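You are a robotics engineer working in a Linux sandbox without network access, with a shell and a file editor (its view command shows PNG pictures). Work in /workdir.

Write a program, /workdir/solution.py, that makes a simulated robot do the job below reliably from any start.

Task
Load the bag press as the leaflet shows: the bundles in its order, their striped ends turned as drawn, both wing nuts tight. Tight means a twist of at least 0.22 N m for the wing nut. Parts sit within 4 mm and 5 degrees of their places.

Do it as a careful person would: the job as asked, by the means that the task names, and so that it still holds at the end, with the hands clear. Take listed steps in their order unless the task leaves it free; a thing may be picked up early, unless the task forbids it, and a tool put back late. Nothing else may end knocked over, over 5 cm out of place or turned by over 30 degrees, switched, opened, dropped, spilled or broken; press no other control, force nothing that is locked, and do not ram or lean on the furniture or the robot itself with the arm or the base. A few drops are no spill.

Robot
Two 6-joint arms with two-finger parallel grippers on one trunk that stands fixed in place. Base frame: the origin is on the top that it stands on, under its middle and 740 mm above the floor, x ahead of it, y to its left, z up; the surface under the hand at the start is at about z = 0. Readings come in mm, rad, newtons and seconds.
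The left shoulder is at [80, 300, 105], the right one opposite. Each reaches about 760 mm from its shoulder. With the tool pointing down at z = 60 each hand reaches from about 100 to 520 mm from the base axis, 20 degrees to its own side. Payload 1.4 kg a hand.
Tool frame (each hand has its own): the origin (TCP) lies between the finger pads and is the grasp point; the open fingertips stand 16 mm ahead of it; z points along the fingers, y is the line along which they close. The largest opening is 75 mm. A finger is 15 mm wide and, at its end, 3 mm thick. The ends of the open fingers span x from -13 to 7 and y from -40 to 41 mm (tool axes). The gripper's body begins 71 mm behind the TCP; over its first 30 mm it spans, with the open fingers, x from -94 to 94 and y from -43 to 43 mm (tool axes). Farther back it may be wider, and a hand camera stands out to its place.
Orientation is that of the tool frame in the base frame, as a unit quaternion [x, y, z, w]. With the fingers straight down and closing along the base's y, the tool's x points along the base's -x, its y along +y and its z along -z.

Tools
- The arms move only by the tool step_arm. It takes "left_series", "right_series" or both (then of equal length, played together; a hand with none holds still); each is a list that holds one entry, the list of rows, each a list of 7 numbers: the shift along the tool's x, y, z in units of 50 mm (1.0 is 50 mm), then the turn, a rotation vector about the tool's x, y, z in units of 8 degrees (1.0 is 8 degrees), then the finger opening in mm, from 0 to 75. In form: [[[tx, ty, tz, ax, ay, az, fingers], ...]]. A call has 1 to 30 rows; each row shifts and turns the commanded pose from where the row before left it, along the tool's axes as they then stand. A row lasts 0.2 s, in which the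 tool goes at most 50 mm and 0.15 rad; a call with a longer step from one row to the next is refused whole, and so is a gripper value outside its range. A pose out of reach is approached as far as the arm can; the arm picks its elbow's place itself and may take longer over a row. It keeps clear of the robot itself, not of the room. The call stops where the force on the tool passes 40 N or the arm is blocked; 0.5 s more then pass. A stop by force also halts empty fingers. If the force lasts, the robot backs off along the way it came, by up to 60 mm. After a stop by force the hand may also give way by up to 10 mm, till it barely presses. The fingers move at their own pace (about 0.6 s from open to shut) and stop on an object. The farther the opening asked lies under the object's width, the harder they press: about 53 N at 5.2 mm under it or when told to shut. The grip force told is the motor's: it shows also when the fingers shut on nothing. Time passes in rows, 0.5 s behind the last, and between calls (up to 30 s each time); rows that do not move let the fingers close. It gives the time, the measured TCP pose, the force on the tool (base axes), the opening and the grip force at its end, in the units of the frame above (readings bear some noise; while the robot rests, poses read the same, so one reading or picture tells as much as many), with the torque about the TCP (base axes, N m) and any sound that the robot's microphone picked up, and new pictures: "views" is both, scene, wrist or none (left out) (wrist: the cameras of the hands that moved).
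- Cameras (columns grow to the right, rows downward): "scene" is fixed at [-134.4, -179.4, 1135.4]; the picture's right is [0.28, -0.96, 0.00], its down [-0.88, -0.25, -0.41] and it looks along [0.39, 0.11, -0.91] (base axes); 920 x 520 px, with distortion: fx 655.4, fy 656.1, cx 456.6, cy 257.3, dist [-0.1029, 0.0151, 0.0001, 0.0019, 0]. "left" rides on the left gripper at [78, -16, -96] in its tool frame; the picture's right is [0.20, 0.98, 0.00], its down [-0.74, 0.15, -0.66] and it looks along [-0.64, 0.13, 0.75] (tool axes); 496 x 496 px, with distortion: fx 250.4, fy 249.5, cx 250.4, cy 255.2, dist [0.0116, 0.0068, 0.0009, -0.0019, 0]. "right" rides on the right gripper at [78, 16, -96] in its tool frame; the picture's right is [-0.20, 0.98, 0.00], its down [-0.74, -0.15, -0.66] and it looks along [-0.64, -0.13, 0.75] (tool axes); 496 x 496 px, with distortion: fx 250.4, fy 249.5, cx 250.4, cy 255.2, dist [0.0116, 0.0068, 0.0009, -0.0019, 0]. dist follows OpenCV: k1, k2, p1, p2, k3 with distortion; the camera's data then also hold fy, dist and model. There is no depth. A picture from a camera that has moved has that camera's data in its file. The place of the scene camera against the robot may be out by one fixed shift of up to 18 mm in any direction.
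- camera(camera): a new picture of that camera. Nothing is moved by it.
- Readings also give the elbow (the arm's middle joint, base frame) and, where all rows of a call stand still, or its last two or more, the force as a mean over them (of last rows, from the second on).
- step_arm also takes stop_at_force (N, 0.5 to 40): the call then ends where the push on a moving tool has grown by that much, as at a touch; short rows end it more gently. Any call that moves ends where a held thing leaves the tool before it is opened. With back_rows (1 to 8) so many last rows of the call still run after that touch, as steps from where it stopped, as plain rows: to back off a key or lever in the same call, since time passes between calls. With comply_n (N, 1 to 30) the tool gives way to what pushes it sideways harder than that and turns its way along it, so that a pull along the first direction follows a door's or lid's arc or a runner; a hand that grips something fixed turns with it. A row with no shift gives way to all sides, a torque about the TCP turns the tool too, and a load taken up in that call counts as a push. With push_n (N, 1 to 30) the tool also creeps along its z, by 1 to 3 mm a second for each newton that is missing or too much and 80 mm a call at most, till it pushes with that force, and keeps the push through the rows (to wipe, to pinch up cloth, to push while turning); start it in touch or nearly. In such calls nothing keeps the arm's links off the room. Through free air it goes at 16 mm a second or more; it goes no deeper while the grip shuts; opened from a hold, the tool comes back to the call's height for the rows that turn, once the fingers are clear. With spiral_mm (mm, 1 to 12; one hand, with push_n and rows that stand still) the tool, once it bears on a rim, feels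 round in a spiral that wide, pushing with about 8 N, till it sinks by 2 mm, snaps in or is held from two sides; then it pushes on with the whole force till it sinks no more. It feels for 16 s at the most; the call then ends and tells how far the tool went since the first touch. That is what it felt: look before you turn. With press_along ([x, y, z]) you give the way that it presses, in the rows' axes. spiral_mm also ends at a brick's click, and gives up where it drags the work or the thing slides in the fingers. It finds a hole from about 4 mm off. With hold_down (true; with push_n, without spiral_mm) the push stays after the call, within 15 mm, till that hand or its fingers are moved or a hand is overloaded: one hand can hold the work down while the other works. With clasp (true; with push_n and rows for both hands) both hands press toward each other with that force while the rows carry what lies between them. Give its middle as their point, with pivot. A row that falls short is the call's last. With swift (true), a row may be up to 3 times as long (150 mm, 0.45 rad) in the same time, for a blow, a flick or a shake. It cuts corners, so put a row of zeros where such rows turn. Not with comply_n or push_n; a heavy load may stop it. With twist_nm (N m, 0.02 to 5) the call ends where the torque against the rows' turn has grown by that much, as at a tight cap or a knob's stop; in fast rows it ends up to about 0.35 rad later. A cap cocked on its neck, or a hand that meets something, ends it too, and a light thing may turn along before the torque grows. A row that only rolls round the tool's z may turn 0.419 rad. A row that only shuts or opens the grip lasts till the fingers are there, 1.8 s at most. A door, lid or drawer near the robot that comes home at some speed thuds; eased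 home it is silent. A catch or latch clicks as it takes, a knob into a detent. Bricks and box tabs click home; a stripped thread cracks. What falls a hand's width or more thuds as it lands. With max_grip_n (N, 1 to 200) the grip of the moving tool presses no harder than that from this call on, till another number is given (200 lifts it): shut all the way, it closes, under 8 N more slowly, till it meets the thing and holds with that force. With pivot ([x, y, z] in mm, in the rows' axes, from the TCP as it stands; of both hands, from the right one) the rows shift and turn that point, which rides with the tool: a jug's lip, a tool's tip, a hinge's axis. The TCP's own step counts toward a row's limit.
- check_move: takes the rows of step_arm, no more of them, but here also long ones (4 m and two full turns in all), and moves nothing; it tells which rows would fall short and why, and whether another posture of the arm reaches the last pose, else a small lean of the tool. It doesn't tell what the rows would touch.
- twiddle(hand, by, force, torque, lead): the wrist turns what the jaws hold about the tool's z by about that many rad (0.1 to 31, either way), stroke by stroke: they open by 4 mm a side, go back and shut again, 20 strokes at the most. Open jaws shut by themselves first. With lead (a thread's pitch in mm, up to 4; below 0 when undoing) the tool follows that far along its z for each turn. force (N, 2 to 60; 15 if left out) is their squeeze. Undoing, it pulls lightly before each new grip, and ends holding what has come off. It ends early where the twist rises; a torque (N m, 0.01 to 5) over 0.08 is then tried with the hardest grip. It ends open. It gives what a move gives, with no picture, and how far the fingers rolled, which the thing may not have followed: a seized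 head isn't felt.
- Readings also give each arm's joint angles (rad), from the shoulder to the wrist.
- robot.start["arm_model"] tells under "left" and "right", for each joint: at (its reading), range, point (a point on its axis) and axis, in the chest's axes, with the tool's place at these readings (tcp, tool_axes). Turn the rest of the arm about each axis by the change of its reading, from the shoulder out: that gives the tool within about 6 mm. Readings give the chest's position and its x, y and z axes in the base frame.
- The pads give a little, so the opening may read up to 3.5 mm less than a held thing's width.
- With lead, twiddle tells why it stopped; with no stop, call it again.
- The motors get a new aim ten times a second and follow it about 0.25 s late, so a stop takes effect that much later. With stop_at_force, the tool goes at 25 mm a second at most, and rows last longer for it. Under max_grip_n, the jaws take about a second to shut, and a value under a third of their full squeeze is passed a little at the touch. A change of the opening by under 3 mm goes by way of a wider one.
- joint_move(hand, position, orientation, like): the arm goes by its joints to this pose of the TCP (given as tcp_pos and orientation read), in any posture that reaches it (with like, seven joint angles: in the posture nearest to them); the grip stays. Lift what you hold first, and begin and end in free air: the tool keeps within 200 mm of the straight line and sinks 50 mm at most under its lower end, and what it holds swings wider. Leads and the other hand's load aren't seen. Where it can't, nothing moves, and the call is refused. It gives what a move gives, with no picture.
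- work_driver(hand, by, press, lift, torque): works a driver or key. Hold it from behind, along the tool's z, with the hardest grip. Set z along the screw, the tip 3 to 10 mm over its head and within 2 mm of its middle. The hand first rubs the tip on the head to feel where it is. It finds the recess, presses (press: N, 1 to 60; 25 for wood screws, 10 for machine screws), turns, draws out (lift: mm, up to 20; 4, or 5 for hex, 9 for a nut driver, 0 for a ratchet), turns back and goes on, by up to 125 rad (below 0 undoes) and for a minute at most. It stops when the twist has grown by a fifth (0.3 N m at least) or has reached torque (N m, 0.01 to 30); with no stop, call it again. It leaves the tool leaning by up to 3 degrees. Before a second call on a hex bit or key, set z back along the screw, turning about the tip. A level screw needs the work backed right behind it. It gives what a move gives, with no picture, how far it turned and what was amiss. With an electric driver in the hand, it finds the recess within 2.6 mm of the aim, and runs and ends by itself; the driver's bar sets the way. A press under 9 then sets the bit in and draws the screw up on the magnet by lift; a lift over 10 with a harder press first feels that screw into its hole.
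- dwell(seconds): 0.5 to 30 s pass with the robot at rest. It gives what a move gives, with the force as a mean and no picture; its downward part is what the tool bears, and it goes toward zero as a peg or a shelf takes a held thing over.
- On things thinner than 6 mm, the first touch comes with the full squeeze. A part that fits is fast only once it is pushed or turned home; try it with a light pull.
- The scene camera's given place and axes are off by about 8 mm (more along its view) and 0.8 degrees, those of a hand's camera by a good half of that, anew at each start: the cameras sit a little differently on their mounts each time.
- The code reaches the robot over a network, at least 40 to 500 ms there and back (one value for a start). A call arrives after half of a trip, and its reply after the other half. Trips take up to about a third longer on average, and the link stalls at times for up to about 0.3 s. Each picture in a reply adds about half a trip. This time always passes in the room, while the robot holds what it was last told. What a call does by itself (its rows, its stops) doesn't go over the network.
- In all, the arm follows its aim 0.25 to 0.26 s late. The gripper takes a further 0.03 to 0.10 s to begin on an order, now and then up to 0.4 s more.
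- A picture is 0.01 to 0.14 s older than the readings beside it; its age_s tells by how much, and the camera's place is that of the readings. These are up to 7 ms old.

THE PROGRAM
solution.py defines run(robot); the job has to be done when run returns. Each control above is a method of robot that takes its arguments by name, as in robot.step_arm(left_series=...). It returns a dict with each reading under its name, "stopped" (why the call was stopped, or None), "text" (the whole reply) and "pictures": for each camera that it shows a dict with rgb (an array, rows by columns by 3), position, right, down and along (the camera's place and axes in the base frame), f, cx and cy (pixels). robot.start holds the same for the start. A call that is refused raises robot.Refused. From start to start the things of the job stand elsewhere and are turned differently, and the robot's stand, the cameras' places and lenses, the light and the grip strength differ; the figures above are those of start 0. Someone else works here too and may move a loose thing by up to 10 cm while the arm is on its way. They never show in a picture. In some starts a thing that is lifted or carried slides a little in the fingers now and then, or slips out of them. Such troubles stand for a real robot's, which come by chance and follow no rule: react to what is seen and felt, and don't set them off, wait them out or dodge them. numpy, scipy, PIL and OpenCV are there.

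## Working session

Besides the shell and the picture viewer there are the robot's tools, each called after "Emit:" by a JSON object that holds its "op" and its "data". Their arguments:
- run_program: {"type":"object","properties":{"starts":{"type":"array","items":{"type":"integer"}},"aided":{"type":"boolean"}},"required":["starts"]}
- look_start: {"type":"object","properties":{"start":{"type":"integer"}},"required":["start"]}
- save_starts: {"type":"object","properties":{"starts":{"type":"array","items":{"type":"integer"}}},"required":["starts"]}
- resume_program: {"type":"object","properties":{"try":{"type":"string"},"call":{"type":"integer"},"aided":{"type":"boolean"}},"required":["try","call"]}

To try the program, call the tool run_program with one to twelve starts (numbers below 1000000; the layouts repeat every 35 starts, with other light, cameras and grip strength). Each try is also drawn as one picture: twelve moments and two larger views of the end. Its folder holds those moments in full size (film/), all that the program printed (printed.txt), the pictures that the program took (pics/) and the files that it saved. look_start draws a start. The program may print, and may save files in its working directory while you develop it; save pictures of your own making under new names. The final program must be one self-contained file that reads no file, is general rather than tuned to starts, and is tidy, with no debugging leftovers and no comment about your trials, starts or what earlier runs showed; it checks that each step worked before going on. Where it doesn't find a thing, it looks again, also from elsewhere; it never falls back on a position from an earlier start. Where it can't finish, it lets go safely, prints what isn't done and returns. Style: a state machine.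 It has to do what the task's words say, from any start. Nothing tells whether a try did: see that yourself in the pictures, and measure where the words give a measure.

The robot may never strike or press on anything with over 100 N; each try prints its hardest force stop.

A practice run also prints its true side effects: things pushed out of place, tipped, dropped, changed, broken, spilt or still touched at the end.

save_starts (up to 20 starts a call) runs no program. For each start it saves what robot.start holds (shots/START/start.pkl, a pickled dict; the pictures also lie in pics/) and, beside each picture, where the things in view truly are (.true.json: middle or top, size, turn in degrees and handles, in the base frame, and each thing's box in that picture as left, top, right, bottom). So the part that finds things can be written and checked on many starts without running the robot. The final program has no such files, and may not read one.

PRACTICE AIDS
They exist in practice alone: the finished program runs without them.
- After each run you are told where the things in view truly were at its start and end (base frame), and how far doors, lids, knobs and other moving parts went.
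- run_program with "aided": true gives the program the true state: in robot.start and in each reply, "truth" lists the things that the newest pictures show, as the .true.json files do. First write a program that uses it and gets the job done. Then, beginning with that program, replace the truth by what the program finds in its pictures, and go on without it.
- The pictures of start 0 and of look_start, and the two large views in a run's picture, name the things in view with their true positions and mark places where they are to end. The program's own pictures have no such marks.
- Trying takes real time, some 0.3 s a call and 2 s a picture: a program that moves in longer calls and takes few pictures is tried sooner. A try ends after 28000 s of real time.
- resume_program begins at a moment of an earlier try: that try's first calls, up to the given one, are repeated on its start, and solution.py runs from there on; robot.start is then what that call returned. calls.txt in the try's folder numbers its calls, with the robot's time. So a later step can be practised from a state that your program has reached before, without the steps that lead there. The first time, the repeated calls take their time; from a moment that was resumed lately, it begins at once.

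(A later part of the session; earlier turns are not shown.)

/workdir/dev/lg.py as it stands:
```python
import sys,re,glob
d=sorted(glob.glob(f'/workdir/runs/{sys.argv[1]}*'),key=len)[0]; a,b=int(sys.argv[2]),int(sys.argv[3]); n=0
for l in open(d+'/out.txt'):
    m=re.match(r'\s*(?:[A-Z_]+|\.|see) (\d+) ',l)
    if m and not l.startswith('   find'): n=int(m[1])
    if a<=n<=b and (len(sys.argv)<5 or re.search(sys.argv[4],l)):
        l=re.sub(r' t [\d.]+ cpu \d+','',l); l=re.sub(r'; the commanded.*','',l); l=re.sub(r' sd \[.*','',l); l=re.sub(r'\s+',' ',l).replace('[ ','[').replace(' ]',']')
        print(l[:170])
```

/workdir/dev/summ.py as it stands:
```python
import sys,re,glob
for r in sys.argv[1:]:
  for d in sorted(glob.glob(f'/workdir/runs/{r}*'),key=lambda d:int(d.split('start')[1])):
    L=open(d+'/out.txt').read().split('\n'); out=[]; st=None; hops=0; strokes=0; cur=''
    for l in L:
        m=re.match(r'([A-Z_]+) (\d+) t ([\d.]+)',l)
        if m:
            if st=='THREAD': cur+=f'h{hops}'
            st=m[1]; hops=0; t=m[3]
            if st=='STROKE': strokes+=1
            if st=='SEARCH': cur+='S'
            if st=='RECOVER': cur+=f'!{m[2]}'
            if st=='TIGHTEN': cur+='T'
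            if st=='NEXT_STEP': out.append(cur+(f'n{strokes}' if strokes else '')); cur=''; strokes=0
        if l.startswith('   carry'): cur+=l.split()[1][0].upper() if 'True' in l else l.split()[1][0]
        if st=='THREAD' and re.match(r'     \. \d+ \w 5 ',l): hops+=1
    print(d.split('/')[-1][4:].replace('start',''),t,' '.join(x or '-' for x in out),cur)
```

```bash
cd /workdir && sed -n 292,336p src/h_job.py; cat src/e_world.py
```

```text
                spaces = self.spaces(part)
                carry = plan_carry(spaces, part, self.seat, self.is_bare)
                if carry is None:
                    break
                space, width = spaces[carry.side], span(part.kind, carry.hold)
                start, goal = space.model.joints(np.array([shift(z=HOVER) @ part.pose, carry.at(carry.top)]) @ carry.hold)
                part.hold, self.attempt = carry.hold, (carry.side, start)
                lifted = space.model.upward(start, free_height(part.pose) - part.pose[2, 3] - HOVER)[-1]
                if space.route(lifted, space.model.upward(goal, HEADROOM)[-1], width, part) is not None:
                    self.part, self.carry = part, carry
                    return self.approach
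                self.balk()
        self.balked, self.part = [], self.candidates()[0]
        return self.drag

    def drag(self):
        """No grip reaches the part, so the next search passes over its place.  What lies flat is drawn from there into the open."""
        part = self.part
        self.world.ignored += part.bulk()
        drag = plan_drag(self.spaces(part), part, self.is_bare) if part.kind == 'washer' or part.toppled else None
        if drag is None:
            raise Setback(f'no hand can fetch the {part}')
        side, touch, way = drag
        self.use(side)
        arm = self.arm
        arm.grip(1)
        arm.travel(arm.model.joints(shift(z=HOVER) @ part.pose @ touch))
        if self.all_as_it_was():
            arm.line(shift(z=12) @ part.pose @ touch)
            arm.creep(shift(z=[10, 5, 1]) @ part.pose @ touch, within=1.2)
            arm.shove(shift(*np.linspace(0 * way, way, 12).T) @ shift(z=-3))
            arm.rise(HOVER)
            part.pose = shift(*way) @ part.pose
            part.lose()
        return self.search

    def approach(self):
        """Hover over the part and make sure that it still lies where it was seen."""
        part, carry = self.part, self.carry
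        self.use(carry.side)
        self.arm.grip(span(part.kind, carry.hold) + SPARE)
        self.arm.travel(self.attempt[1])
        if not self.all_as_it_was(scene=part.long):
            return self.plan
        if not self.arm.may_reach(part.pose @ carry.hold):
from d_pictures import *
# ------------------------------------------------------------------------------------------
# The world: one estimate of the arms' errors, the scene camera's place and the things' poses,
# improved by each picture as in a Kalman filter.
# ------------------------------------------------------------------------------------------

BLOCK = {'left': slice(0, 30), 'right': slice(30, 60), 'scene': slice(60, 66)}
ERRORS = np.r_[ArmModel.SPREAD, ArmModel.SPREAD, 14, 14, 18, [0.014] * 3]
ON_TABLE = np.array([100, 100, 0.03, 0.0002, 0.0002, 0.25])
SLIDE, PINCH = np.array([1, 0.1, 1, 0.002, 0.006, 0.002]), shift(z=10)


def climb(score, start, spread, rounds, tries=300):
    """A random search from start for the best score; spread is a matrix that scales the steps."""
    rng = np.random.default_rng(0)
    for k in range(rounds):
        samples = np.vstack([start, start + 0.6 ** k * rng.normal(size=(tries, len(spread))) @ spread])
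        start = samples[score(samples).argmax()]
    return start


class Sighting:
    """How a thing showed: the length of outline in view, in pixels, the share of it that was found,
    and the share where the table showed instead."""

    def __init__(self, length=0., found=0., bare=0.):
        self.length, self.found, self.bare = length, found, bare
        self.confirmed = bool(length > 20 and found > 0.5 and bare < 0.12)
        self.refuted = bool(length > 20 and bare > 0.2)
        self.likely = bool(length > 20 and found > 0.3 and not self.refuted)


class World:
    def __init__(self):
        self.press, self.leaflet, self.parts = Thing('press'), Thing('leaflet'), [Thing('bundle', colour) for colour in COLOURS]
        self.parts += [Thing(kind) for kind in ('board', 'board', 'beam', 'nut', 'nut', 'washer', 'washer', 'sleeve', 'sleeve')]
        self.things = [self.press] + self.parts[:6] + [self.leaflet, Thing('ream')] + self.parts[6:]
        self.block = {thing: slice(66 + 6 * k, 72 + 6 * k) for k, thing in enumerate(self.things)}
        self.errors, self.joints, self.ignored = np.zeros(66), {}, []
        self.cov = np.diag(np.r_[ERRORS, np.zeros(6 * len(self.things))] ** 2)

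    def doubt(self, thing, spread, frame=None):
        """Allow that the thing has shifted and turned by about spread, along level axes or those of a frame on it."""
        if frame is None:
            frame = pose(thing.pose[:3, :3].T, 0) @ spin(2, yaw_of(thing.pose))
        block, R = self.block[thing], frame[:3, :3]
        moves = np.block([[R, np.cross(frame[:3, 3], R.T).T], [0 * R, R]]) * spread
        moves[5] *= not thing.round
        self.cov[block, block] += moves @ moves.T

    def place(self, thing, where, spread, hand=None):
        """Take the thing to be at where, give or take spread; with hand, it rides along with that hand."""
        thing.pose, thing.hand = where, hand
        thing.hold = inv(where) @ self.model(hand).tool(self.joints[hand]) if hand else None
        self.cov[self.block[thing]] = self.cov[:, self.block[thing]] = 0
        self.doubt(thing, spread)

    def pinch(self, part, hand):
        """The fingers have shut on the part.  A small one they have drawn to their middle."""
        tool = self.model(hand).tool(self.joints[hand])
        if part.long:
            self.place(part, part.pose, [1.5, 1.5, 0.8, 0.01, 0.015, 0.02], hand)
        else:
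            aside = (part.pose[:3, 3] - tool[:3, 3]) @ tool[:3, 1] * tool[:3, 1]
            self.place(part, shift(*-aside) @ part.pose, [0.5, 0.5, 0.4, 0.002, 0.002, 0.1], hand)

    def turn_round(self, thing):
        """Swap the thing's two ends in the estimate."""
        change = np.zeros(len(self.cov))
        change[self.block[thing]][5] = np.pi
        self.accept(change, self.cov)

    def model(self, side, change=np.zeros(66)):
        return ArmModel(side, (self.errors + change[:66])[BLOCK[side]])

    def follow(self, joints):
        """Take note of the arms' postures."""
        for side, q in joints.items():
            rest, kept = slice(BLOCK[side].stop - 6, BLOCK[side].stop), np.exp(-sweep(q - self.joints.get(side, q)) / 120)
            self.errors[rest] *= kept
            self.cov[rest] *= kept
            self.cov[:, rest] *= kept
            self.cov[rest, rest] += np.diag(ERRORS[rest] ** 2) * (1 - kept ** 2)
            self.joints[side] = q
        for thing in self.things:
            if thing.hand:
                thing.pose = self.model(thing.hand).tool(self.joints[thing.hand]) @ inv(thing.hold)

    def find_mount(self, shots):
        """Learn where a hand's camera sits from where the open fingers show in its pictures."""
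        shot, side = shots[0], shots[0].camera
        corners = FINGER_EDGE + [0, shot.opening[side] / 2, 0]
        edges = np.concatenate([np.linspace(corners[:-1], corners[1:], 13) * [1, sign, 1] for sign in (1, -1)], 1)

        def pixels(points, shifts):
            return shot.project(apply(inv(shift(*shifts.T) @ CAMERA[side]), points.reshape(-1, 3)))

        def score(shifts):
            at = pixels(edges[1::2], shifts)
            return sum(np.sqrt(norm(each.colour(at + k * normals) - each.colour(at - k * normals))).clip(max=7).sum(1)
                       for each in shots for k in (1, 3))

        normals = unit(pixels(edges[2::2], np.zeros(3)) - pixels(edges[1::2], np.zeros(3)))[:, ::-1] * [-1, 1]
        rough = climb(score, np.zeros(3), 5 * np.eye(3), 4, 1000)
        self.errors[BLOCK[side]][18:21] = climb(score, rough, np.diag([0.8, 0.8, 3]) @ CAMERA[side][:3, :3].T, 6)

    def camera(self, shot, change=np.zeros(66)):
        if shot.camera == 'scene':
            return shot.given @ twist((self.errors + change[:66])[BLOCK['scene']])
        return self.model(shot.camera, change).camera(shot.joints[shot.camera])

    def in_view(self, shot, things, change):
        """The things' poses in the camera's frame, were the estimate changed by change."""
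        places = [self.model(thing.hand, change).tool(shot.joints[thing.hand]) @ inv(thing.hold) if thing.hand else thing.pose
                  for thing in things]
        return inv(self.camera(shot, change)) @ np.array([T @ twist(change[self.block[thing]]) for thing, T in zip(things, places)])

    def slopes(self, shot, things, change):
        """How each pose of in_view twists with each element of change."""
        slopes = np.zeros((len(things), 6, len(change)))
        back = inv(self.in_view(shot, things, change))
        for name in {shot.camera} | {thing.hand for thing in things if thing.hand}:
            for k in range(66)[BLOCK[name]]:
                D = back @ self.in_view(shot, things, change + 1e-5 * (np.arange(len(change)) == k)) * 1e5
                slopes[..., k] = D[:, [0, 1, 2, 2, 0, 1], [3, 3, 3, 1, 2, 0]]
        for slope, thing in zip(slopes, things):
            slope[:, self.block[thing]] = np.kron(np.eye(2), twist(change[self.block[thing]])[:3, :3].T)
        return slopes

    def hidden(self, shot, points, change=None):
        """Which points, in the camera's frame, lie behind the robot or behind a thing."""
        known = [thing for thing in self.things if thing.pose is not None]
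        change = np.zeros(len(self.cov)) if change is None else change
        robot = TRUNK + [item for side in SIDES for item in
                         body_of(side, self.model(side, change).frames(shot.joints[side]), shot.opening[side])]
        back = inv(self.camera(shot, change))
        screens = [(back @ T, solid, 0.012) for T, solid in robot]
        screens += [(M, solid, 0.) for thing, M in zip(known, self.in_view(shot, known, change) if known else []) for solid in thing.looks]
        hidden, rays = ~shot.shows(points), unit(points)
        for M, solid, blur in screens:
            middle, back = apply(M, solid.middle), inv(M)
            margin = blur * norm(middle) - 0.3
            near = ~hidden & (norm(np.cross(rays, middle)) < solid.radius + margin)
            if near.any() and solid.distance(back[:3, 3]) > 12:
                hidden[near] = solid.hides(back[:3, 3], apply(back, points[near]), margin)
        return hidden

    def outlines(self, shot, things, change):
        """The edge points of things that should show: owner, point, direction and tones of each."""
        poses = self.in_view(shot, things, change)
        pieces = [thing.outline(eye) for thing, eye in zip(things, inv(poses)[:, :3, 3])]
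        owner = np.repeat(range(len(things)), [len(points) for points, _, _ in pieces])
        points, along, tones = map(np.concatenate, zip(*pieces))
        shown = ~self.hidden(shot, apply(poses[owner], points[:, None])[:, 0], change)
        return owner[shown], points[shown], along[shown], tones[shown]

    def fit(self, shot, things, within=np.inf):
        """The change that brings the things' outlines onto the picture's edges, what is then left of the doubt,
        and how each thing showed."""
        n = len(self.cov)
        change, narrowing = np.zeros(n), 1.
        for turn in range(7):
            if turn in (0, 1) and (turn == 0 or far):
                owner, points, along, tones = self.outlines(shot, things, change)
                if len(owner) < 5:
                    return np.zeros(n), self.cov, [Sighting()] * len(things)
                slopes = self.slopes(shot, things, change)[owner]
            poses = self.in_view(shot, things, change)[owner]
            nudged = apply(poses, points[:, None] + 0.01 * np.vstack([np.zeros(3), np.eye(3)]))
            pixels = shot.project(nudged)
            pixels, flow = pixels[:, 0], 100 * (pixels[:, 1:] - pixels[:, :1])
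            tangents = np.einsum('nk,nkj->nj', along, flow)
            normals = unit(tangents)[:, ::-1] * [-1, 1]
            pulls = np.einsum('nkj,nj->nk', flow, normals)
            J = np.einsum('nk,nkj->nj', np.c_[pulls, np.cross(points, pulls)], slopes)
            doubt = np.sqrt(((J @ self.cov) * J).sum(1).clip(0, within ** 2))
            if turn == 0:
                far = np.median(doubt) > 10
                if far:
                    change, narrowing = self.search(shot, pixels, flow, points, normals, tones, slopes), 0.4
                    continue
            reach = np.clip(1.5 * doubt, 1.5, 14) * narrowing + 0.8
            offsets = shot.find_edges(pixels, normals, tones, reach)
            weight = np.minimum(norm(tangents) / 6, 1) * np.isfinite(offsets)
            weight /= np.array([thing.edge_noise for thing in things])[owner] ** 2 * (1 + np.bincount(owner, weight)[owner] / 40)
            wanted = np.nan_to_num(offsets) + J @ change
            misfit = np.nan_to_num(offsets)
            for scale in (reach, reach / 2, reach / 2):
                weighted = J.T * (weight / (1 + (misfit / scale) ** 2))
                cov = np.linalg.solve(np.eye(n) + self.cov @ weighted @ J, self.cov)
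                change = cov @ weighted @ wanted
                misfit = wanted - J @ change
            narrowing *= 0.5
            if reach.max() < 1.6:
                break
        length = norm(tangents).clip(max=12) * (tones != TONE['darker'])
        found = np.isfinite(offsets) & (abs(misfit) < 1 + 0.4 * norm(pulls))
        bare = shot.tone(pixels - 2 * normals) == TONE['table']
        sums = [np.bincount(owner, length * share, len(things)) for share in (1, found, bare & ~found)]
        return change, (cov + cov.T) / 2, [Sighting(total, a / (total + 1e-9), b / (total + 1e-9)) for total, a, b in zip(*sums)]

    def search(self, shot, pixels, flow, points, normals, tones, slopes):
        """A rough change that lays the outlines on the right tones, however far off they are."""
        few = np.flatnonzero(tones != TONE['darker'])[::len(tones) // 300 + 1]
        moves = np.einsum('nkj,nki->inj', np.concatenate([flow, np.cross(points[:, :, None], flow, axis=1)], 1)[few], slopes[few])

        def score(changes):
            at = pixels[few] + np.tensordot(changes, moves, 1)
            inner, outer = (shot.tone(at + k * normals[few]) for k in (-4, 4))
            return ((inner & tones[few] > 0) * (1. + (outer == TONE['table'])) - (inner == TONE['table'])).sum(1)

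        variances, axes = np.linalg.eigh(self.cov)
        return climb(score, np.zeros(len(self.cov)), (axes * np.sqrt(variances.clip(0))).T, 6, 1500)

    def accept(self, change, cov):
        turn = np.eye(len(cov))
        for thing, block in self.block.items():
            step = twist(change[block])
            turn[block, block] = np.kron(np.eye(2), step[:3, :3].T)
            if thing.hand:
                thing.hold = inv(step) @ thing.hold
            elif thing.pose is not None:
                thing.pose = thing.pose @ step
        self.errors, self.cov = self.errors + change[:66], turn @ cov @ turn.T
        self.follow(self.joints)

    def see(self, shot, things=None):
        """Learn from a picture.  Returns how each thing showed; those that it refutes teach nothing."""
        self.follow(shot.joints)
        things = [thing for thing in things or self.things if thing.pose is not None]
        sightings = dict.fromkeys(self.things, Sighting())
        while things:
            change, cov, results = self.fit(shot, things)
            sightings.update(zip(things, results))
            if not any(result.refuted for result in results):
                self.accept(change, cov)
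                for thing in things:
                    if thing.kind == 'bundle' and sightings[thing].likely and not thing.hand:
                        self.tell_ends(shot, thing)
                break
            things = [thing for thing in things if not sightings[thing].refuted]
        return sightings

    def find_in_fingers(self, shot, part):
        """Take a held part to have slid or swung between the fingers, if the picture fits that clearly better.
        Returns whether the picture shows the part at all."""
        self.doubt(part, 0.3 * SLIDE, part.hold @ PINCH)
        hold, cov, (unmoved,) = part.hold, self.cov, self.fit(shot, [part])[2]
        best = unmoved.likely * (unmoved.found + (0.1 if part.long else 0.25)), hold, np.zeros(len(cov)), cov
        for swing in sorted(np.arange(-40, 41, 2 if part.long else 8), key=abs):
            if abs(swing) > 16 and (best[0] or part.small):
                break
            part.hold, self.cov = hold @ PINCH @ spin(1, swing * DEG) @ inv(PINCH), cov.copy()
            self.doubt(part, SLIDE * [3, 1, 2, 1, 3 if part.long else 12, 1], part.hold @ PINCH)
            change, narrowed, (sighting,) = self.fit(shot, [part], within=8.)
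            if sighting.confirmed and sighting.found > best[0]:
                best = sighting.found, part.hold, change, narrowed
        part.hold = best[1]
        self.accept(*best[2:])
        return best[0] > 0

    def tell_ends(self, shot, bundle):
        """Add up what the pictures say about a bundle's striped end, and swap its ends when most of that is against."""
        def striped(x):
            """2 if its top shows a stripe about x, -1 if it is plain there, 0 if that cannot be told."""
            points = apply(inv(self.camera(shot)) @ bundle.pose, grid(x + np.arange(-16, 17, 2), (-8, 0, 8), [HEIGHT['bundle']]))
            pixels, hue = shot.project(points).reshape(-1, 3, 2), np.array(TONES[bundle.colour][0][:2])
            if abs(np.linalg.det([pixels[-1, 0] - pixels[0, 0], unit(pixels[0, 2] - pixels[0, 0])])) < 12 or self.hidden(shot, points).any():
                return 0
            colours = np.log(shot.colour(pixels).mean(1) + 2)
            tint = (colours[:, ::2] - colours[:, 1:2]) @ hue / (hue @ hue)
            tint = np.sort(tint)[-3] - np.median(tint)
            return 2 * int(tint > 0.2) - int(tint < 0.08)

        bundle.sureness = min(bundle.sureness + striped(STRIPE_X) - striped(-STRIPE_X), 5)
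        if bundle.sureness < 0:
            self.turn_round(bundle)
            bundle.sureness *= -1

    def blanked(self, shot):
        """The picture with the things whose places are known marked as such in its tones."""
        shot, known = copy.copy(shot), [thing for thing in self.things if thing.pose is not None]
        shot.tones = shot.tones.copy()
        for thing in known:
            for solid in thing.looks:
                points = apply(inv(self.camera(shot)) @ thing.pose, solid.points)
                if (ahead := points[:, 2] > 15).any():
                    cv2.fillConvexPoly(shot.tones, cv2.convexHull(np.int32(shot.project(points[ahead]).round())), TONE['known'])
        return shot

    def guesses(self, shot, thing, z, lie):
        """Poses at the height z where the picture's tones look like the thing, resting as in lie, each with its merit."""
        rng, shot = np.random.default_rng(0), shot if z else self.blanked(shot)
        camera, solids = shift(z=-z) @ self.camera(shot), [solid for solid in thing.looks if solid.tones & ~TONE['darker']]
        back, eye, each = inv(camera), camera[:3, 3], 48 // len(solids)
        _, blobs, stats, _ = cv2.connectedComponentsWithStats(np.uint8(shot.tones.T & solids[0].tones > 0))
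        sizes = stats[blobs, cv2.CC_STAT_AREA]
        pixels = np.argwhere((blobs > 0) & (sizes > 20) & (rng.random(sizes.shape) < 400 / sizes))
        if len(pixels) < 8:
            return []
        rays = unit(shot.rays(pixels)) @ camera[:3, :3].T
        rays = (rays / -rays[:, 2:].clip(max=-0.01))[rays[:, 2] < (-0.45 if thing.kind == 'washer' else -0.22)]
        rays = rays[~self.hidden(shot, apply(back, eye + rays * (eye[2] - apply(lie, solids[0].middle)[2])))]
        if len(rays) < 8:
            return []
        inner = np.vstack([solid.middle + rng.uniform(0.55, 0.95, (each, 1)) * (np.resize(rng.permutation(solid.edge), (each, 3)) - solid.middle)
                           for solid in solids])
        inner, tones, rim = apply(lie, inner), np.repeat([solid.tones for solid in solids], each), BULK[thing.kind][0]
        telling, area = np.where(tones & PLAIN, 0.25, 1.), np.repeat([solid.area for solid in solids], each)
        outer = rng.permutation(apply(lie, rim.edge) + 7 * unit((rim.face_a + rim.face_b) @ lie[:3, :3].T * [1, 1, 0]))[:32]

        def score(places):
            poses = back @ flat(*places.T)
            inside, around = (shot.tone(shot.project(apply(poses, points))) for points in (inner, outer))
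            shown = np.maximum((inside != TONE['known']) @ telling, (0.8 if thing.long else 0.55) * telling.sum())
            return ((inside & tones > 0) @ telling / shown * (1 + 0.7 * np.isin(around, (TONE['table'], TONE['known'])).mean(1))
                    - 1.5 * (inside == TONE['table']) @ area / area.sum() - 0.3 * (around & solids[0].tones > 0).mean(1))

        rays, yaws = rng.choice(rays, 12000), rng.uniform(-1, 1, 12000) * (70 * DEG if thing.kind == 'leaflet' else np.pi)
        within = apply(spin(2, yaws), rng.choice(inner[tones == tones[0]], (len(yaws), 1)))[:, 0]
        places = np.c_[(eye + rays * (eye[2] - within[:, 2:]) - within)[:, :2], yaws]
        places = places[(norm(abs(places[:, :2]) - FOOT['left'][:2, 3]) < 750) & (places[:, 0] > -20)]
        places, best = places[np.argsort(-score(places))], []
        spread = np.diag([rim.radius / 12 + 2] * 2 + [15 / (rim.radius + 30)])
        while len(places) and len(best) < 5:
            ends = np.array([climb(score, places[0] + [0, 0, turn], spread, 4, 200) for turn in (0, np.pi)])
            best.append(ends[score(ends).argmax()])
            places = places[norm(places[:, :2] - places[0, :2]) > rim.radius / 4 + 15]
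        merits = score(np.array(best)) if best else []
        return [(merit, flat(*place, z) @ lie) for merit, place in zip(merits, best) if merit > (1.45 if tones[0] & PLAIN else 0.8)]

    def is_vacant(self, thing, place):
        """Whether the thing could lie at place: nothing else does, and the place is not one to be ignored."""
        taken = [item for rest in self.things if rest.pose is not None for item in rest.bulk()] + self.ignored
        return all(solid.distance(apply(inv(T) @ place, thing.looks[0].middle)) > (11 if thing.kind == 'washer' else 3) for T, solid in taken)

    def likeness(self, shots, thing, place, shot):
        """How well all the pictures show the thing about at the place where one of them has it."""
        self.place(thing, place, ON_TABLE)
        change = self.fit(shot, [thing], within=3.)[0]
        self.place(thing, place @ twist(change[self.block[thing]]), ON_TABLE.clip(max=[1] * 3 + [0.05] * 3))
        sightings = [self.fit(each, [thing], within=3.)[2][0] for each in shots]
        thing.pose = None
        return sum(sighting.found - sighting.bare for sighting in sightings)

    def find(self, shots, thing, z=0.):
        """Look for a thing whose place is not known, on the table or at the height z.  Returns whether the pictures show it."""
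        guesses = []
        for lie in thing.lies:
            guesses += sorted([(merit, place, shot) for shot in shots for merit, place in self.guesses(shot, thing, z, lie)
                               if self.is_vacant(thing, place)], key=lambda guess: -guess[0])[:8]
        if thing.last_pose is not None and self.is_vacant(thing, place := flat(*thing.last_pose[:2, 3], yaw_of(thing.last_pose), z)):
            guesses += [(0, place, shot) for shot in shots]
        if len(thing.lies) > 1:
            guesses.sort(key=lambda guess: -self.likeness(shots, thing, *guess[1:]))
        for _, place, shot in guesses:
            self.follow(shot.joints)
            self.place(thing, place, ON_TABLE)
            thing.sureness = 0
            change, cov, (sighting,) = self.fit(shot, [thing], within=3.)
            whole = thing.outline(inv(self.in_view(shot, [thing], change))[0, :3, 3])[0]
            if sighting.confirmed and len(self.outlines(shot, [thing], change)[0]) > 0.5 * len(whole) * thing.small:
                self.accept(change, cov)
                votes = [self.see(another, [thing])[thing] for another in shots if another is not shot]
                if sum(vote.refuted - vote.confirmed for vote in votes) < 1:
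                    return True
            thing.pose = None
        return False
```

```bash
cd /workdir && python dev/lg.py 046_start1019 0 2000 '^(STATE|Setback|Not|The)' | awk '{printf "%s | ", $0} END {print ""}' | sed 's/STATE //g' | cut -c1-6000
```

```text
(no output)
```

```bash
cd /workdir && cat dev/z_debug.py; tail -5 runs/046_start1019/out.txt | cut -c1-200; ls runs/046_start1019 | grep -v '^[vws][0-9]' 
```

```text
# ---- development harness ----
import time, pickle, traceback, builtins
np.set_printoptions(precision=1, suppress=True, linewidth=200)
OUT = open('out.txt', 'w'); TRUTH = {}; LAST = [0]; RESUME = None; COUNT = [0]; SHOWN = []
KIND = {'press board': 'board', 'top beam': 'beam', 'spacer sleeve': 'sleeve', 'thick washer': 'washer', 'wing nut': 'nut', 'blotting paper ream': 'ream'}
def say(*a): builtins.print(*a, file=OUT, flush=True)
def print(*a):
    say('PRINT', *a)
    if not str(a[0]).startswith('The leaflet shows: orange striped to the right, purple striped to the left, pink striped to the right'): builtins.print(*a)
def overlay(w, shot):
    im = (255 * (np.clip(shot.rgb[..., ::-1], 0, 255) / 255) ** .8).astype(np.uint8).copy()
    th = [t for t in w.things if t.pose is not None]
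    if th:
        z = np.zeros(len(w.cov)); o, p, a, t = w.outlines(shot, th, z)
        if len(o):
            for u in shot.project(apply(w.in_view(shot, th, z)[o], p[:, None])[:, 0]): cv2.circle(im, tuple((u * 8).round().astype(int).tolist()), 5, (0, 0, 255), -1, cv2.LINE_AA, 3)
    return im
_note, _see, _find, _shoot, _run = Job.note, World.see, World.find, Job.shoot, Arm.run
def note(s, r):
    return _note(s, r)
class Counted:
    def __init__(s, robot): s.robot, s.start, s.Refused = robot, robot.start, robot.Refused; COUNT[0] = 1
    def __getattr__(s, name):
        def f(**kw):
            COUNT[0] += 1; r = getattr(s.robot, name)(**kw)
            if name == 'check_move' and 'short' in r['text']: say('   CHECK', r['text'][:200])
            if name not in ('camera', 'check_move'): LAST[0] = COUNT[0] - 1
            if r.get('truth') and r.get('pictures'): TRUTH[name == 'camera' and kw['camera']] = TRUTH['now'] = r['truth']
            return r
        return f
def shoot(s, camera):
    x = _shoot(s, camera); x.n = COUNT[0] - 1; dump(s.world, x); return x
def dump(w, shot): pickle.dump(dict(world_state(w), camera=shot.camera, sj=shot.joints, so=shot.opening), open(f'w{shot.n:04d}.pkl', 'wb'))
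def see(w, shot, things=None):
    if things is None: dump(w, shot)
    before = {t: (t.hold if t.hand else t.pose) for t in w.things}; g = _see(w, shot, things)
    if things is None:
        o = []
        for t, a in g.items():
            if a.length > 20 and (not a.confirmed or t is JOB[0].part) and t.edge_noise < 1:
                o.append(f'{str(t)[:3]}{"!" if a.refuted else "" if a.confirmed else "?"}({a.length:.0f},{a.found:.2f},{a.bare:.2f})')
        t = JOB[0].part; d = ''
        if t and before.get(t) is not None and t.pose is not None:
            d = untwist(before[t] @ inv(t.hold) if t.hand else inv(before[t]) @ t.pose) * [1, 1, 1, 57, 57, 57]
            d = f'{d} sd {np.sqrt(np.diag(w.cov)[w.block[t]].clip(0)) * [1, 1, 1, 57, 57, 57]}'
        say('   see', shot.n, shot.camera, sum(a.confirmed for a in g.values()), *o, d)
        cv2.imwrite(f'v{shot.n:04d}.jpg', overlay(w, shot))
    return g
_fif = World.find_in_fingers
def fif(w, shot, t):
    h = t.hold; ok = _fif(w, shot, t); d = untwist(h @ inv(t.hold)) * [1, 1, 1, 57, 57, 57]
    if not ok or abs(d).max() > 1e-6: say('   SLID' if ok else '   UNSEEN', shot.n, d)
    return ok
World.find_in_fingers = fif
def find(w, shots, t, *a):
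    ok = _find(w, shots, t, *a)
    if not ok or JOB[0].steps: say('   find', t, len(shots), t.pose[:2, 3] if ok else None)
    return ok
def arun(a, postures, **kw):
    try: return _run(a, postures, **kw)
    finally:
        r = a.job.reply; t = a.load
        say('     .', COUNT[0] - 1, a.side[0], len(postures), 'at', (t.pose if t else a.tool)[:3, 3], 'lag', a.tool[:3, 3] - a.model.tool(np.array(postures[-1]))[:3, 3], 'F', np.array(a.reading('force')), 'Mz', a.reading('ft_torque')[2], 'w', a.reading('gripper_width'), r['stopped'] or '')
Job.note, World.see, World.find, Job.shoot, Arm.run = note, see, find, shoot, arun
def rel(job, t):
    """the part in the press frame: estimated, and true if aided"""
    e = untwist(inv(job.world.press.pose) @ t.pose) * [1, 1, 1, 57, 57, 57]
    c = [x for x in TRUTH.get('now', []) if KIND.get(x['name'], x['name']) == str(t)]
    c = min(c, key=lambda x: norm(np.array(x['centre']) - t.pose[:3, 3])) if c else None
    return f'{t} {t.pose[:3, 3]} rel {e}' + (f' true {c["centre"]} {c["yaw"]} {c["tilt"]} {c["foot_top_z"][0]}' if c else '')
def traced(name, f):
    def g(s):
        t = s.part
        say(name.upper(), COUNT[0] - 1, 't', s.reply['t'], 'cpu %.0f' % time.process_time(), rel(s, t) if t and t.pose is not None else '')
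        if name == 'approach': c = s.carry; say('   carry', c.side, c.final, untwist(inv(DOWN) @ c.hold) * [1, 1, 1, 57, 57, 57], c.goal[:3, 3], 'roll %.0f' % (c.roll / DEG))
        if name == 'next_step': snapshot(s, name)
        return f(s)
    g.__name__ = name; return g
def world_state(w):
    return dict(errors=w.errors.copy(), cov=w.cov.copy(), joints=dict(w.joints), things=[(t.pose, t.hand, t.hold, t.fitted) for t in w.things])
def snapshot(s, name):
    pickle.dump(dict(world_state(s.world), state=name, steps=[(x.name, x.seat) for x in s.steps], tight=[s.world.things.index(t) for t in s.to_tighten], side=s.arm.side,
                     arms={k: (a.command, a.opening) for k, a in s.arms.items()}), open(f's{LAST[0]:04d}.pkl', 'wb'))
def restore(s, d):
    w = s.world; w.errors, w.cov, w.joints = d['errors'], d['cov'], d['joints']
    for t, x in zip(w.things, d['things']): t.pose, t.hand, t.hold, t.fitted = x
    s.steps = [Step(*x) for x in d['steps']]; s.to_tighten = [w.things[k] for k in d['tight']]; s.arm = s.arms[d['side']]
    for k, a in s.arms.items(): a.command, a.opening = d['arms'][k]
    s.shots = [s.shoot('scene')]; s.begin = s.next_step
for _n in 'begin survey calibrate read_leaflet search examine drag next_step plan approach descend take bring thread lower release inspect start_nut reach_nut regrip stroke tighten recover give_up finish'.split():
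    if hasattr(Job, _n): setattr(Job, _n, traced(_n, getattr(Job, _n)))
JOB = []
def run(robot):
    JOB.append(Job(Counted(robot)))
    try:
        if RESUME:
            import base64, zlib
            COUNT[0] = RESUME[0] + 1; restore(JOB[0], pickle.loads(zlib.decompress(base64.b64decode(RESUME[1]))))
        JOB[0].run()
    except Exception:
        say(traceback.format_exc()); builtins.print('CRASH', traceback.format_exc()[-300:])
    builtins.print('t', JOB[0].reply['t'], 'cpu %.0f' % time.process_time())
     . 1018 l 10 at [218.8 116.8 152.1] lag [  0.2   0.3 152.1] F [-3.5  4.   9.7] Mz 0.05 w 19.6 stopped in row 1 (left hand): the force on the tool changed by as much as was asked; the commanded pos
     . 1019 l 4 at [219.  117.3 149.4] lag [ 0.5  0.3 -2.6] F [-0.1 -0.8  2.2] Mz 0.01 w 34.5 
     . 1020 l 7 at [219.1 115.9 202.9] lag [ 0.5 -1.  -3.7] F [-0.2  2.3 -3.2] Mz -0.04 w 34.5 
     . 1021 l 2 at [162.6 511.5 272.4] lag [1.9 1.  3.1] F [ 0.2 -0.5 -2.4] Mz -0.05 w 34.5 
PRINT Not done: fit the left sleeve, fit the right sleeve, fit the left washer, fit the right washer, fit the left nut, fit the right nut, tighten the nuts
calls.txt
film
film.png
out.txt
pics
printed.txt
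solution.py
```

```bash
cd /workdir && python dev/summ.py 046_start1019 | cut -c1-220 | tail -70
```

```text
1019 1338.6 - LL!74SlL Rh4 lL Rh4 lL Rh4 Lh6SLh2!578h2!601h2!621Lh2!659h2!684Lh2!723h2!752!757SlSSlLh2!884Lh2!927h2!946Lh2!992h2
```

```bash
cd /workdir && python dev/lg.py 046_start1019 0 1100 '^(APPROACH|TAKE|LOWER|THREAD|RELEASE|INSPECT|SEARCH|RECOVER|NEXT|PRINT|EXAMINE|GIVE)' | cut -c1-130
```

```text
PRINT The leaflet shows: orange striped to the right, purple striped to the left, pink striped to the right 
NEXT_STEP 56 
EXAMINE 56 
APPROACH 56 orange bundle [296.7 317.1 -0.] rel [-313. 80.5 -0. -0. 0. 97.1] 
APPROACH 60 orange bundle [216.6 302.6 0.] rel [-299.3 0.1 -0. -0. 0. 97.4] 
TAKE 70 orange bundle [216. 302. 0.] rel [-298.7 -0.6 -0. -0. 0. 97.7] 
PRINT Setback in take: the orange bundle lies askew in the fingers 
RECOVER 74 orange bundle [227.9 301.6 54.5] rel [-298.2 11.3 54.5 0.1 -0.1 97.6] 
SEARCH 77 
EXAMINE 79 orange bundle [238.8 303.3 -0.] rel [-299.7 22.1 -0. -0. 0. 94.8] 
APPROACH 79 orange bundle [238.8 303.3 -0.] rel [-299.7 22.1 -0. -0. 0. 94.8] 
TAKE 90 orange bundle [238.7 302.3 0.] rel [-298.8 22.1 -0. -0. 0. 94.7] 
LOWER 97 orange bundle [321.4 456.6 56.3] rel [-452.2 106.6 56.3 0.5 -0.5 128.4] 
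RELEASE 99 orange bundle [320.6 455.1 -0.6] rel [-450.6 105.8 -0.6 0.1 -0.3 128.4] 
EXAMINE 103 orange bundle [320.1 455.1 -0.1] rel [-450.9 105.1 -0.1 -0.1 0. 128.5] 
APPROACH 103 orange bundle [320.1 455.1 -0.1] rel [-450.9 105.1 -0.1 -0.1 0. 128.5] 
TAKE 114 orange bundle [320.1 455. -0.] rel [-450.7 105.2 -0.1 -0. 0. 128.5] 
LOWER 125 orange bundle [219.3 5.5 180.2] rel [-2.4 -1. 180.2 -0.6 0.4 -0.1] 
RELEASE 138 orange bundle [221.1 2.9 29.7] rel [0.1 0.7 29.7 -0.2 0. -0.1] 
INSPECT 142 orange bundle [220. 2.6 29.8] rel [0.7 -0.4 29.7 -0. 0.2 0.] 
NEXT_STEP 145 orange bundle [220. 2.8 29.8] rel [0.4 -0.4 29.8 -0. 0.2 0.] 
EXAMINE 145 
APPROACH 145 board [23.5 -171. 0.] rel [171.8 -198.9 -0. -0. 0. -94.] 
TAKE 160 board [22.5 -170.8 0.] rel [171.6 -199.9 -0. -0. 0. -94.2] 
THREAD 171 board [219.3 3.4 182.1] rel [-0.2 -1. 182.1 -0.4 1.3 178.8] 
LOWER 203 board [220.5 4.1 122.1] rel [-0.9 0.2 122.1 -0.3 0.3 178.9] 
RELEASE 205 board [220. 2.9 49.7] rel [0.2 -0.3 49.6 0.1 0. 179.] 
INSPECT 209 board [220.1 2.8 49.9] rel [0.4 -0.2 49.9 0. 0. 178.8] 
NEXT_STEP 209 board [220.1 2.8 49.9] rel [0.4 -0.2 49.9 0. 0. 178.8] 
EXAMINE 209 
APPROACH 209 purple bundle [224.6 217.1 -0.] rel [-213.8 6.9 -0. -0. 0. 87.3] 
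TAKE 222 purple bundle [225.3 216.9 -0.] rel [-213.7 7.5 -0. -0. 0. 87.4] 
LOWER 229 purple bundle [354.7 491. 56.3] rel [-486.1 140.3 56.3 0.3 0.3 10.1] 
RELEASE 231 purple bundle [353.8 490.4 -0.8] rel [-485.6 139.4 -0.8 -0. -0.3 9.6] 
EXAMINE 235 purple bundle [354. 490.3 -0.1] rel [-485.4 139.7 -0.1 -0. -0. 9.8] 
APPROACH 235 purple bundle [354. 490.3 -0.1] rel [-485.4 139.7 -0.1 -0. -0. 9.8] 
TAKE 247 purple bundle [354.2 490.3 0.1] rel [-485.5 139.8 0.1 0.1 0.1 9.8] 
LOWER 256 purple bundle [219.4 6. 181.8] rel [-2.8 -0.9 181.7 -0.6 0. -178.6] 
RELEASE 267 purple bundle [220.2 3. 59.4] rel [0.2 -0.1 59.3 -0.3 0.2 179.] 
INSPECT 271 purple bundle [220. 3.2 58.9] rel [-0.1 -0.3 58.9 0. -0. -179.1] 
NEXT_STEP 274 purple bundle [220.2 3.1 58.8] rel [0.1 -0.1 58.8 -0.1 0. 179.] 
EXAMINE 274 
APPROACH 274 board [374.4 -314.7 -0.] rel [319.7 150.3 -0.1 -0. 0. -82.7] 
TAKE 287 board [374.2 -313.3 -0.] rel [318.2 150.1 -0.1 -0. 0. -82.7] 
THREAD 301 board [220.6 1.3 180.8] rel [1.8 0.3 180.8 -0.1 -0.7 -0.1] 
LOWER 333 board [220.6 3.6 122.7] rel [-0.5 0.3 122.7 -0.1 -0.3 -0.] 
RELEASE 335 board [221.4 3.5 78.9] rel [-0.4 1.1 78.9 0. 0.2 -0.1] 
INSPECT 339 board [220.9 3.8 78.9] rel [-0.7 0.6 78.8 -0. 0.1 -0.1] 
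NEXT_STEP 339 board [220.9 3.8 78.9] rel [-0.7 0.6 78.8 -0. 0.1 -0.1] 
EXAMINE 339 
APPROACH 339 pink bundle [199.6 478. -0.] rel [-475.2 -14.9 0.1 -0. 0. -19.1] 
TAKE 353 pink bundle [199. 478.3 -0.] rel [-475.5 -15.6 0.1 -0. 0. -18.9] 
LOWER 360 pink bundle [320.7 489.8 53.8] rel [-485.4 106.3 53.8 0.5 0.3 -169.3] 
RELEASE 362 pink bundle [320.8 489.7 -0.2] rel [-485.4 106.4 -0.2 0.2 0.1 -169.6] 
EXAMINE 366 pink bundle [320.6 490. 0.1] rel [-485.7 106.1 0.2 -0. -0. -169.7] 
APPROACH 366 pink bundle [320.6 490. 0.1] rel [-485.7 106.1 0.2 -0. -0. -169.7] 
TAKE 378 pink bundle [320.6 490.8 0.] rel [-486.5 106.2 0.1 -0.1 -0. -169.5] 
LOWER 389 pink bundle [221.5 4.3 181.] rel [-1.3 1.2 180.9 -0.1 0.7 0.4] 
RELEASE 399 pink bundle [220.3 3.1 87.9] rel [-0.1 -0. 87.8 -0.1 -0.2 0.] 
INSPECT 403 pink bundle [220.2 3.4 87.9] rel [-0.4 -0.1 87.8 -0. -0. -0.2] 
NEXT_STEP 406 pink bundle [219.5 3.3 87.9] rel [-0.3 -0.8 87.8 0. -0. -0.1] 
EXAMINE 406 
APPROACH 406 beam [262.6 -493.7 0.] rel [497.2 36.2 -0.2 -0. 0. -132.8] 
TAKE 420 beam [263. -493.3 0.] rel [496.8 36.6 -0.2 -0. 0. -132.1] 
THREAD 430 beam [221.3 0.3 180.1] rel [2.8 1. 180.1 -0.2 -0.6 -0.2] 
LOWER 457 beam [220.8 2.4 122.8] rel [0.6 0.5 122.7 -0.1 -0.4 -0.2] 
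RELEASE 459 beam [220.3 2.6 107.9] rel [0.4 -0.1 107.9 -0.1 -0.1 -0.] 
INSPECT 463 beam [220.9 2.7 108.] rel [0.4 0.5 108. -0. -0. 0.] 
NEXT_STEP 463 beam [220.9 2.7 108.] rel [0.4 0.5 108. -0. -0. 0.] 
EXAMINE 463 
APPROACH 463 sleeve [104.3 69.7 0.] rel [-68.2 -115.2 -0. 0. 0. 136.5] 
TAKE 476 sleeve [104.2 69.3 -0.] rel [-67.7 -115.3 -0. 0. 0. 136.5] 
THREAD 483 sleeve [218.5 118.4 183.2] rel [-115.3 -0.3 183.2 -0.2 0.3 169.1] 
LOWER 530 sleeve [221.3 115.2 125.7] rel [-112.1 2.4 125.6 -9.4 -9.5 168.7] 
RELEASE 531 sleeve [220.8 114.8 125.3] rel [-111.7 1.9 125.3 -9.5 -9.4 168.6] 
INSPECT 534 sleeve [219.6 116.8 125.8] rel [-114. 0.8 125.8 -0. 0. 168.7] 
SEARCH 541 
EXAMINE 543 
APPROACH 543 sleeve [347.2 100.6 -0.] rel [-96.2 128.2 -0. 0. 0. 145.9] 
TAKE 556 sleeve [347.1 100.5 -0.] rel [-96.1 128.1 -0.1 0. 0. 145.9] 
THREAD 563 sleeve [218.4 118.8 182.8] rel [-115.9 -0.4 182.8 0.1 -0.3 -169.5] 
PRINT Setback in thread: stopped in row 2 (left hand): the force on the tool passed its limit at 44 N (the readings are from after
RECOVER 578 sleeve [218.7 118.1 150.5] rel [-115.3 -0.1 150.5 1.2 0.9 -169.1] 
THREAD 584 sleeve [218.9 118.1 179.8] rel [-115.3 0.1 179.8 -0.4 -0.3 -169.1] 
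PRINT Setback in thread: stopped in row 2 (left hand): the force on the tool passed its limit at 40 N (the readings are from after
RECOVER 601 sleeve [218.3 118. 150.7] rel [-115.2 -0.5 150.7 1.5 0.9 -169.1] 
THREAD 607 sleeve [218.9 117.5 180.8] rel [-114.7 0.1 180.8 -0.3 -0.6 -169.] 
PRINT Setback in thread: stopped in row 3 (left hand): the force on the tool passed its limit at 45 N (the readings are from after
RECOVER 621 sleeve [215.3 121.4 152.3] rel [-118.6 -3.5 152.3 1. 0.8 -169.] 
LOWER 625 sleeve [346.3 97.8 52.2] rel [-93.5 127.2 52.1 0.9 0.8 146.4] 
RELEASE 627 sleeve [346.6 101. 1.2] rel [-96.7 127.5 1.2 0.8 0.3 146.1] 
EXAMINE 630 sleeve [346.1 101.5 -0.1] rel [-97.2 127. -0.2 0. 0. 146.1] 
APPROACH 630 sleeve [346.1 101.5 -0.1] rel [-97.2 127. -0.2 0. 0. 146.1] 
TAKE 640 sleeve [346. 101.8 -0.5] rel [-97.5 126.9 -0.5 0. -0. 146.1] 
THREAD 647 sleeve [217.8 117.7 182.2] rel [-114.9 -1.1 182.2 -0.2 -0.9 -169.5] 
PRINT Setback in thread: stopped in row 2 (left hand): the force on the tool passed its limit at 41 N (the readings are from after
RECOVER 659 sleeve [219.6 117.6 150.8] rel [-114.9 0.7 150.8 1.7 1.5 -168.9] 
THREAD 665 sleeve [218.5 117.7 181.4] rel [-115. -0.3 181.4 -0.6 -0.4 -169.] 
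PRINT Setback in thread: stopped in row 3 (left hand): the force on the tool passed its limit at 41 N (the readings are from after
RECOVER 684 sleeve [217.7 118.6 147.7] rel [-115.9 -1.1 147.7 1.7 0.8 -169.] 
LOWER 690 sleeve [345.8 103.7 49.8] rel [-99.5 126.8 49.7 -0.4 1. 146.5] 
RELEASE 692 sleeve [345. 102.6 -0.5] rel [-98.3 125.9 -0.5 0.3 0.2 145.9] 
EXAMINE 695 sleeve [345.5 102.7 -0.6] rel [-98.4 126.4 -0.6 0. 0. 145.9] 
APPROACH 695 sleeve [345.5 102.7 -0.6] rel [-98.4 126.4 -0.6 0. 0. 145.9] 
TAKE 704 sleeve [345.3 103.1 -0.7] rel [-98.8 126.2 -0.7 0. 0. 145.9] 
THREAD 711 sleeve [218.8 117.9 180.1] rel [-115.1 -0.1 180.2 -0.3 0.1 -169.5] 
PRINT Setback in thread: stopped in row 3 (left hand): the force on the tool passed its limit at 43 N (the readings are from after
RECOVER 723 sleeve [214.7 122.1 153.] rel [-119.4 -4.1 153.1 1.5 1. -169.1] 
THREAD 731 sleeve [220.1 117.5 181.] rel [-114.7 1.3 181. 0.2 -0.3 -178.9] 
PRINT Setback in thread: stopped in row 2 (left hand): the force on the tool passed its limit at 40 N (the readings are from after
RECOVER 752 sleeve [218.6 117. 146.8] rel [-114.2 -0.2 146.8 2.3 1.5 -179.] 
LOWER 756 sleeve [345.2 105.1 51.5] rel [-100.8 126.1 51.5 0.8 0.8 146.2] 
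PRINT Setback in lower: stopped in row 1 (left hand): the held thing left the tool 
RECOVER 757 sleeve [344.7 104.7 51.1] rel [-100.4 125.6 51.1 0.8 0.9 146.2] 
SEARCH 760 
EXAMINE 762 
APPROACH 771 sleeve [330.8 54.5 11.] rel [-50.5 111.2 10.9 39.2 -102.3 -102.3] 
TAKE 783 sleeve [330.4 54.8 11.] rel [-50.7 110.7 10.9 38.9 -102.6 -102.5] 
LOWER 789 sleeve [352.3 156.3 47.3] rel [-151.9 133.9 47.3 37.6 31.1 74.4] 
RELEASE 791 sleeve [358.8 192.5 10.2] rel [-188.1 140.8 10.1 37. 31.2 74.3] 
EXAMINE 794 sleeve [353.5 153.8 11.] rel [-149.4 135. 11. 65. -74.6 -74.6] 
SEARCH 803 
EXAMINE 805 sleeve [350.8 153.7 11.] rel [-149.3 132.3 11. 63.1 -77.2 -77.2] 
SEARCH 813 
EXAMINE 815 sleeve [356.2 183.2 11.] rel [-178.7 138.1 11. 73.7 61. 60.9] 
APPROACH 823 sleeve [356.6 183.1 11.] rel [-178.7 138.5 11. 73.5 61.2 61.2] 
TAKE 833 sleeve [356.3 183.5 11.] rel [-179.1 138.2 11. 73.8 60.7 60.6] 
LOWER 838 sleeve [354.6 174.6 56.5] rel [-170.1 136.4 56.5 16.6 14.3 78.4] 
RELEASE 840 sleeve [357.3 191.6 3.6] rel [-187.2 139.4 3.6 16.5 14.2 78.1] 
EXAMINE 843 sleeve [358.9 198.6 3.4] rel [-194.1 141. 3.3 -0. 0. 79.1] 
APPROACH 851 sleeve [358.1 196.1 -0.] rel [-191.6 140.2 -0. -0. 0. 80.5] 
TAKE 862 sleeve [358.4 195.7 -0.] rel [-191.2 140.4 -0. -0. 0. 80.4] 
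THREAD 869 sleeve [218.3 117.9 182.5] rel [-115.1 -0.5 182.5 0. 0.2 129.3] 
PRINT Setback in thread: stopped in row 3 (left hand): the force on the tool passed its limit at 43 N (the readings are from after
RECOVER 884 sleeve [216. 121.2 151.5] rel [-118.5 -2.8 151.5 -0.6 -1. 129.5] 
LOWER 890 sleeve [357.4 195.2 55.1] rel [-190.7 139.5 55. -0.4 -0.2 80.4] 
RELEASE 892 sleeve [359.4 194.5 -0.5] rel [-190. 141.5 -0.6 0. -0.1 80.4] 
EXAMINE 895 sleeve [360.4 202.2 -0.] rel [-197.7 142.6 -0.1 -0. 0. 80.4] 
APPROACH 895 sleeve [360.4 202.2 -0.] rel [-197.7 142.6 -0.1 -0. 0. 80.4] 
TAKE 904 sleeve [360.4 202.2 -0.2] rel [-197.8 142.6 -0.3 0. 0. 80.4] 
THREAD 911 sleeve [218.5 117. 183.2] rel [-114.2 -0.3 183.2 -0.2 0.1 128.9] 
PRINT Setback in thread: stopped in row 3 (left hand): the force on the tool passed its limit at 42 N (the readings are from after
RECOVER 927 sleeve [218.2 119.1 148.1] rel [-116.4 -0.5 148.1 -0.4 -1.3 129.3] 
THREAD 933 sleeve [218.4 118.2 179.6] rel [-115.5 -0.4 179.6 -0.3 0.1 119.7] 
PRINT Setback in thread: stopped in row 2 (left hand): the force on the tool passed its limit at 40 N (the readings are from after
RECOVER 946 sleeve [217.7 120.3 149.7] rel [-117.5 -1.1 149.7 -0.3 -1.5 119.6] 
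LOWER 952 sleeve [358. 202.7 51.9] rel [-198.3 140.2 51.9 -0.1 0.4 80.7] 
RELEASE 954 sleeve [358.4 202.8 -0.2] rel [-198.4 140.5 -0.2 -0.1 0.5 80.4] 
EXAMINE 957 sleeve [359.3 212.7 -0.2] rel [-208.3 141.6 -0.3 0. 0. 80.4] 
APPROACH 957 sleeve [359.3 212.7 -0.2] rel [-208.3 141.6 -0.3 0. 0. 80.4] 
TAKE 966 sleeve [359.4 212.7 -0.3] rel [-208.3 141.7 -0.4 0. 0. 80.4] 
THREAD 973 sleeve [219.2 118. 183.4] rel [-115.2 0.4 183.4 -0.1 0. 119.2] 
PRINT Setback in thread: stopped in row 2 (left hand): the force on the tool passed its limit at 44 N (the readings are from after
RECOVER 992 sleeve [217.8 118.4 147.8] rel [-115.7 -1. 147.8 -0.3 -1.2 119.5] 
THREAD 998 sleeve [218.4 118.1 180.2] rel [-115.4 -0.4 180.2 -0.4 -0.6 109.8] 
PRINT Setback in thread: stopped in row 2 (left hand): the force on the tool passed its limit at 43 N (the readings are from after
GIVE_UP 1017 sleeve [218.5 116.6 149.5] rel [-113.8 -0.3 149.5 -0.7 -1.4 109.8] 
PRINT Not done: fit the left sleeve, fit the right sleeve, fit the left washer, fit the right washer, fit the left nut, fit the ri
```

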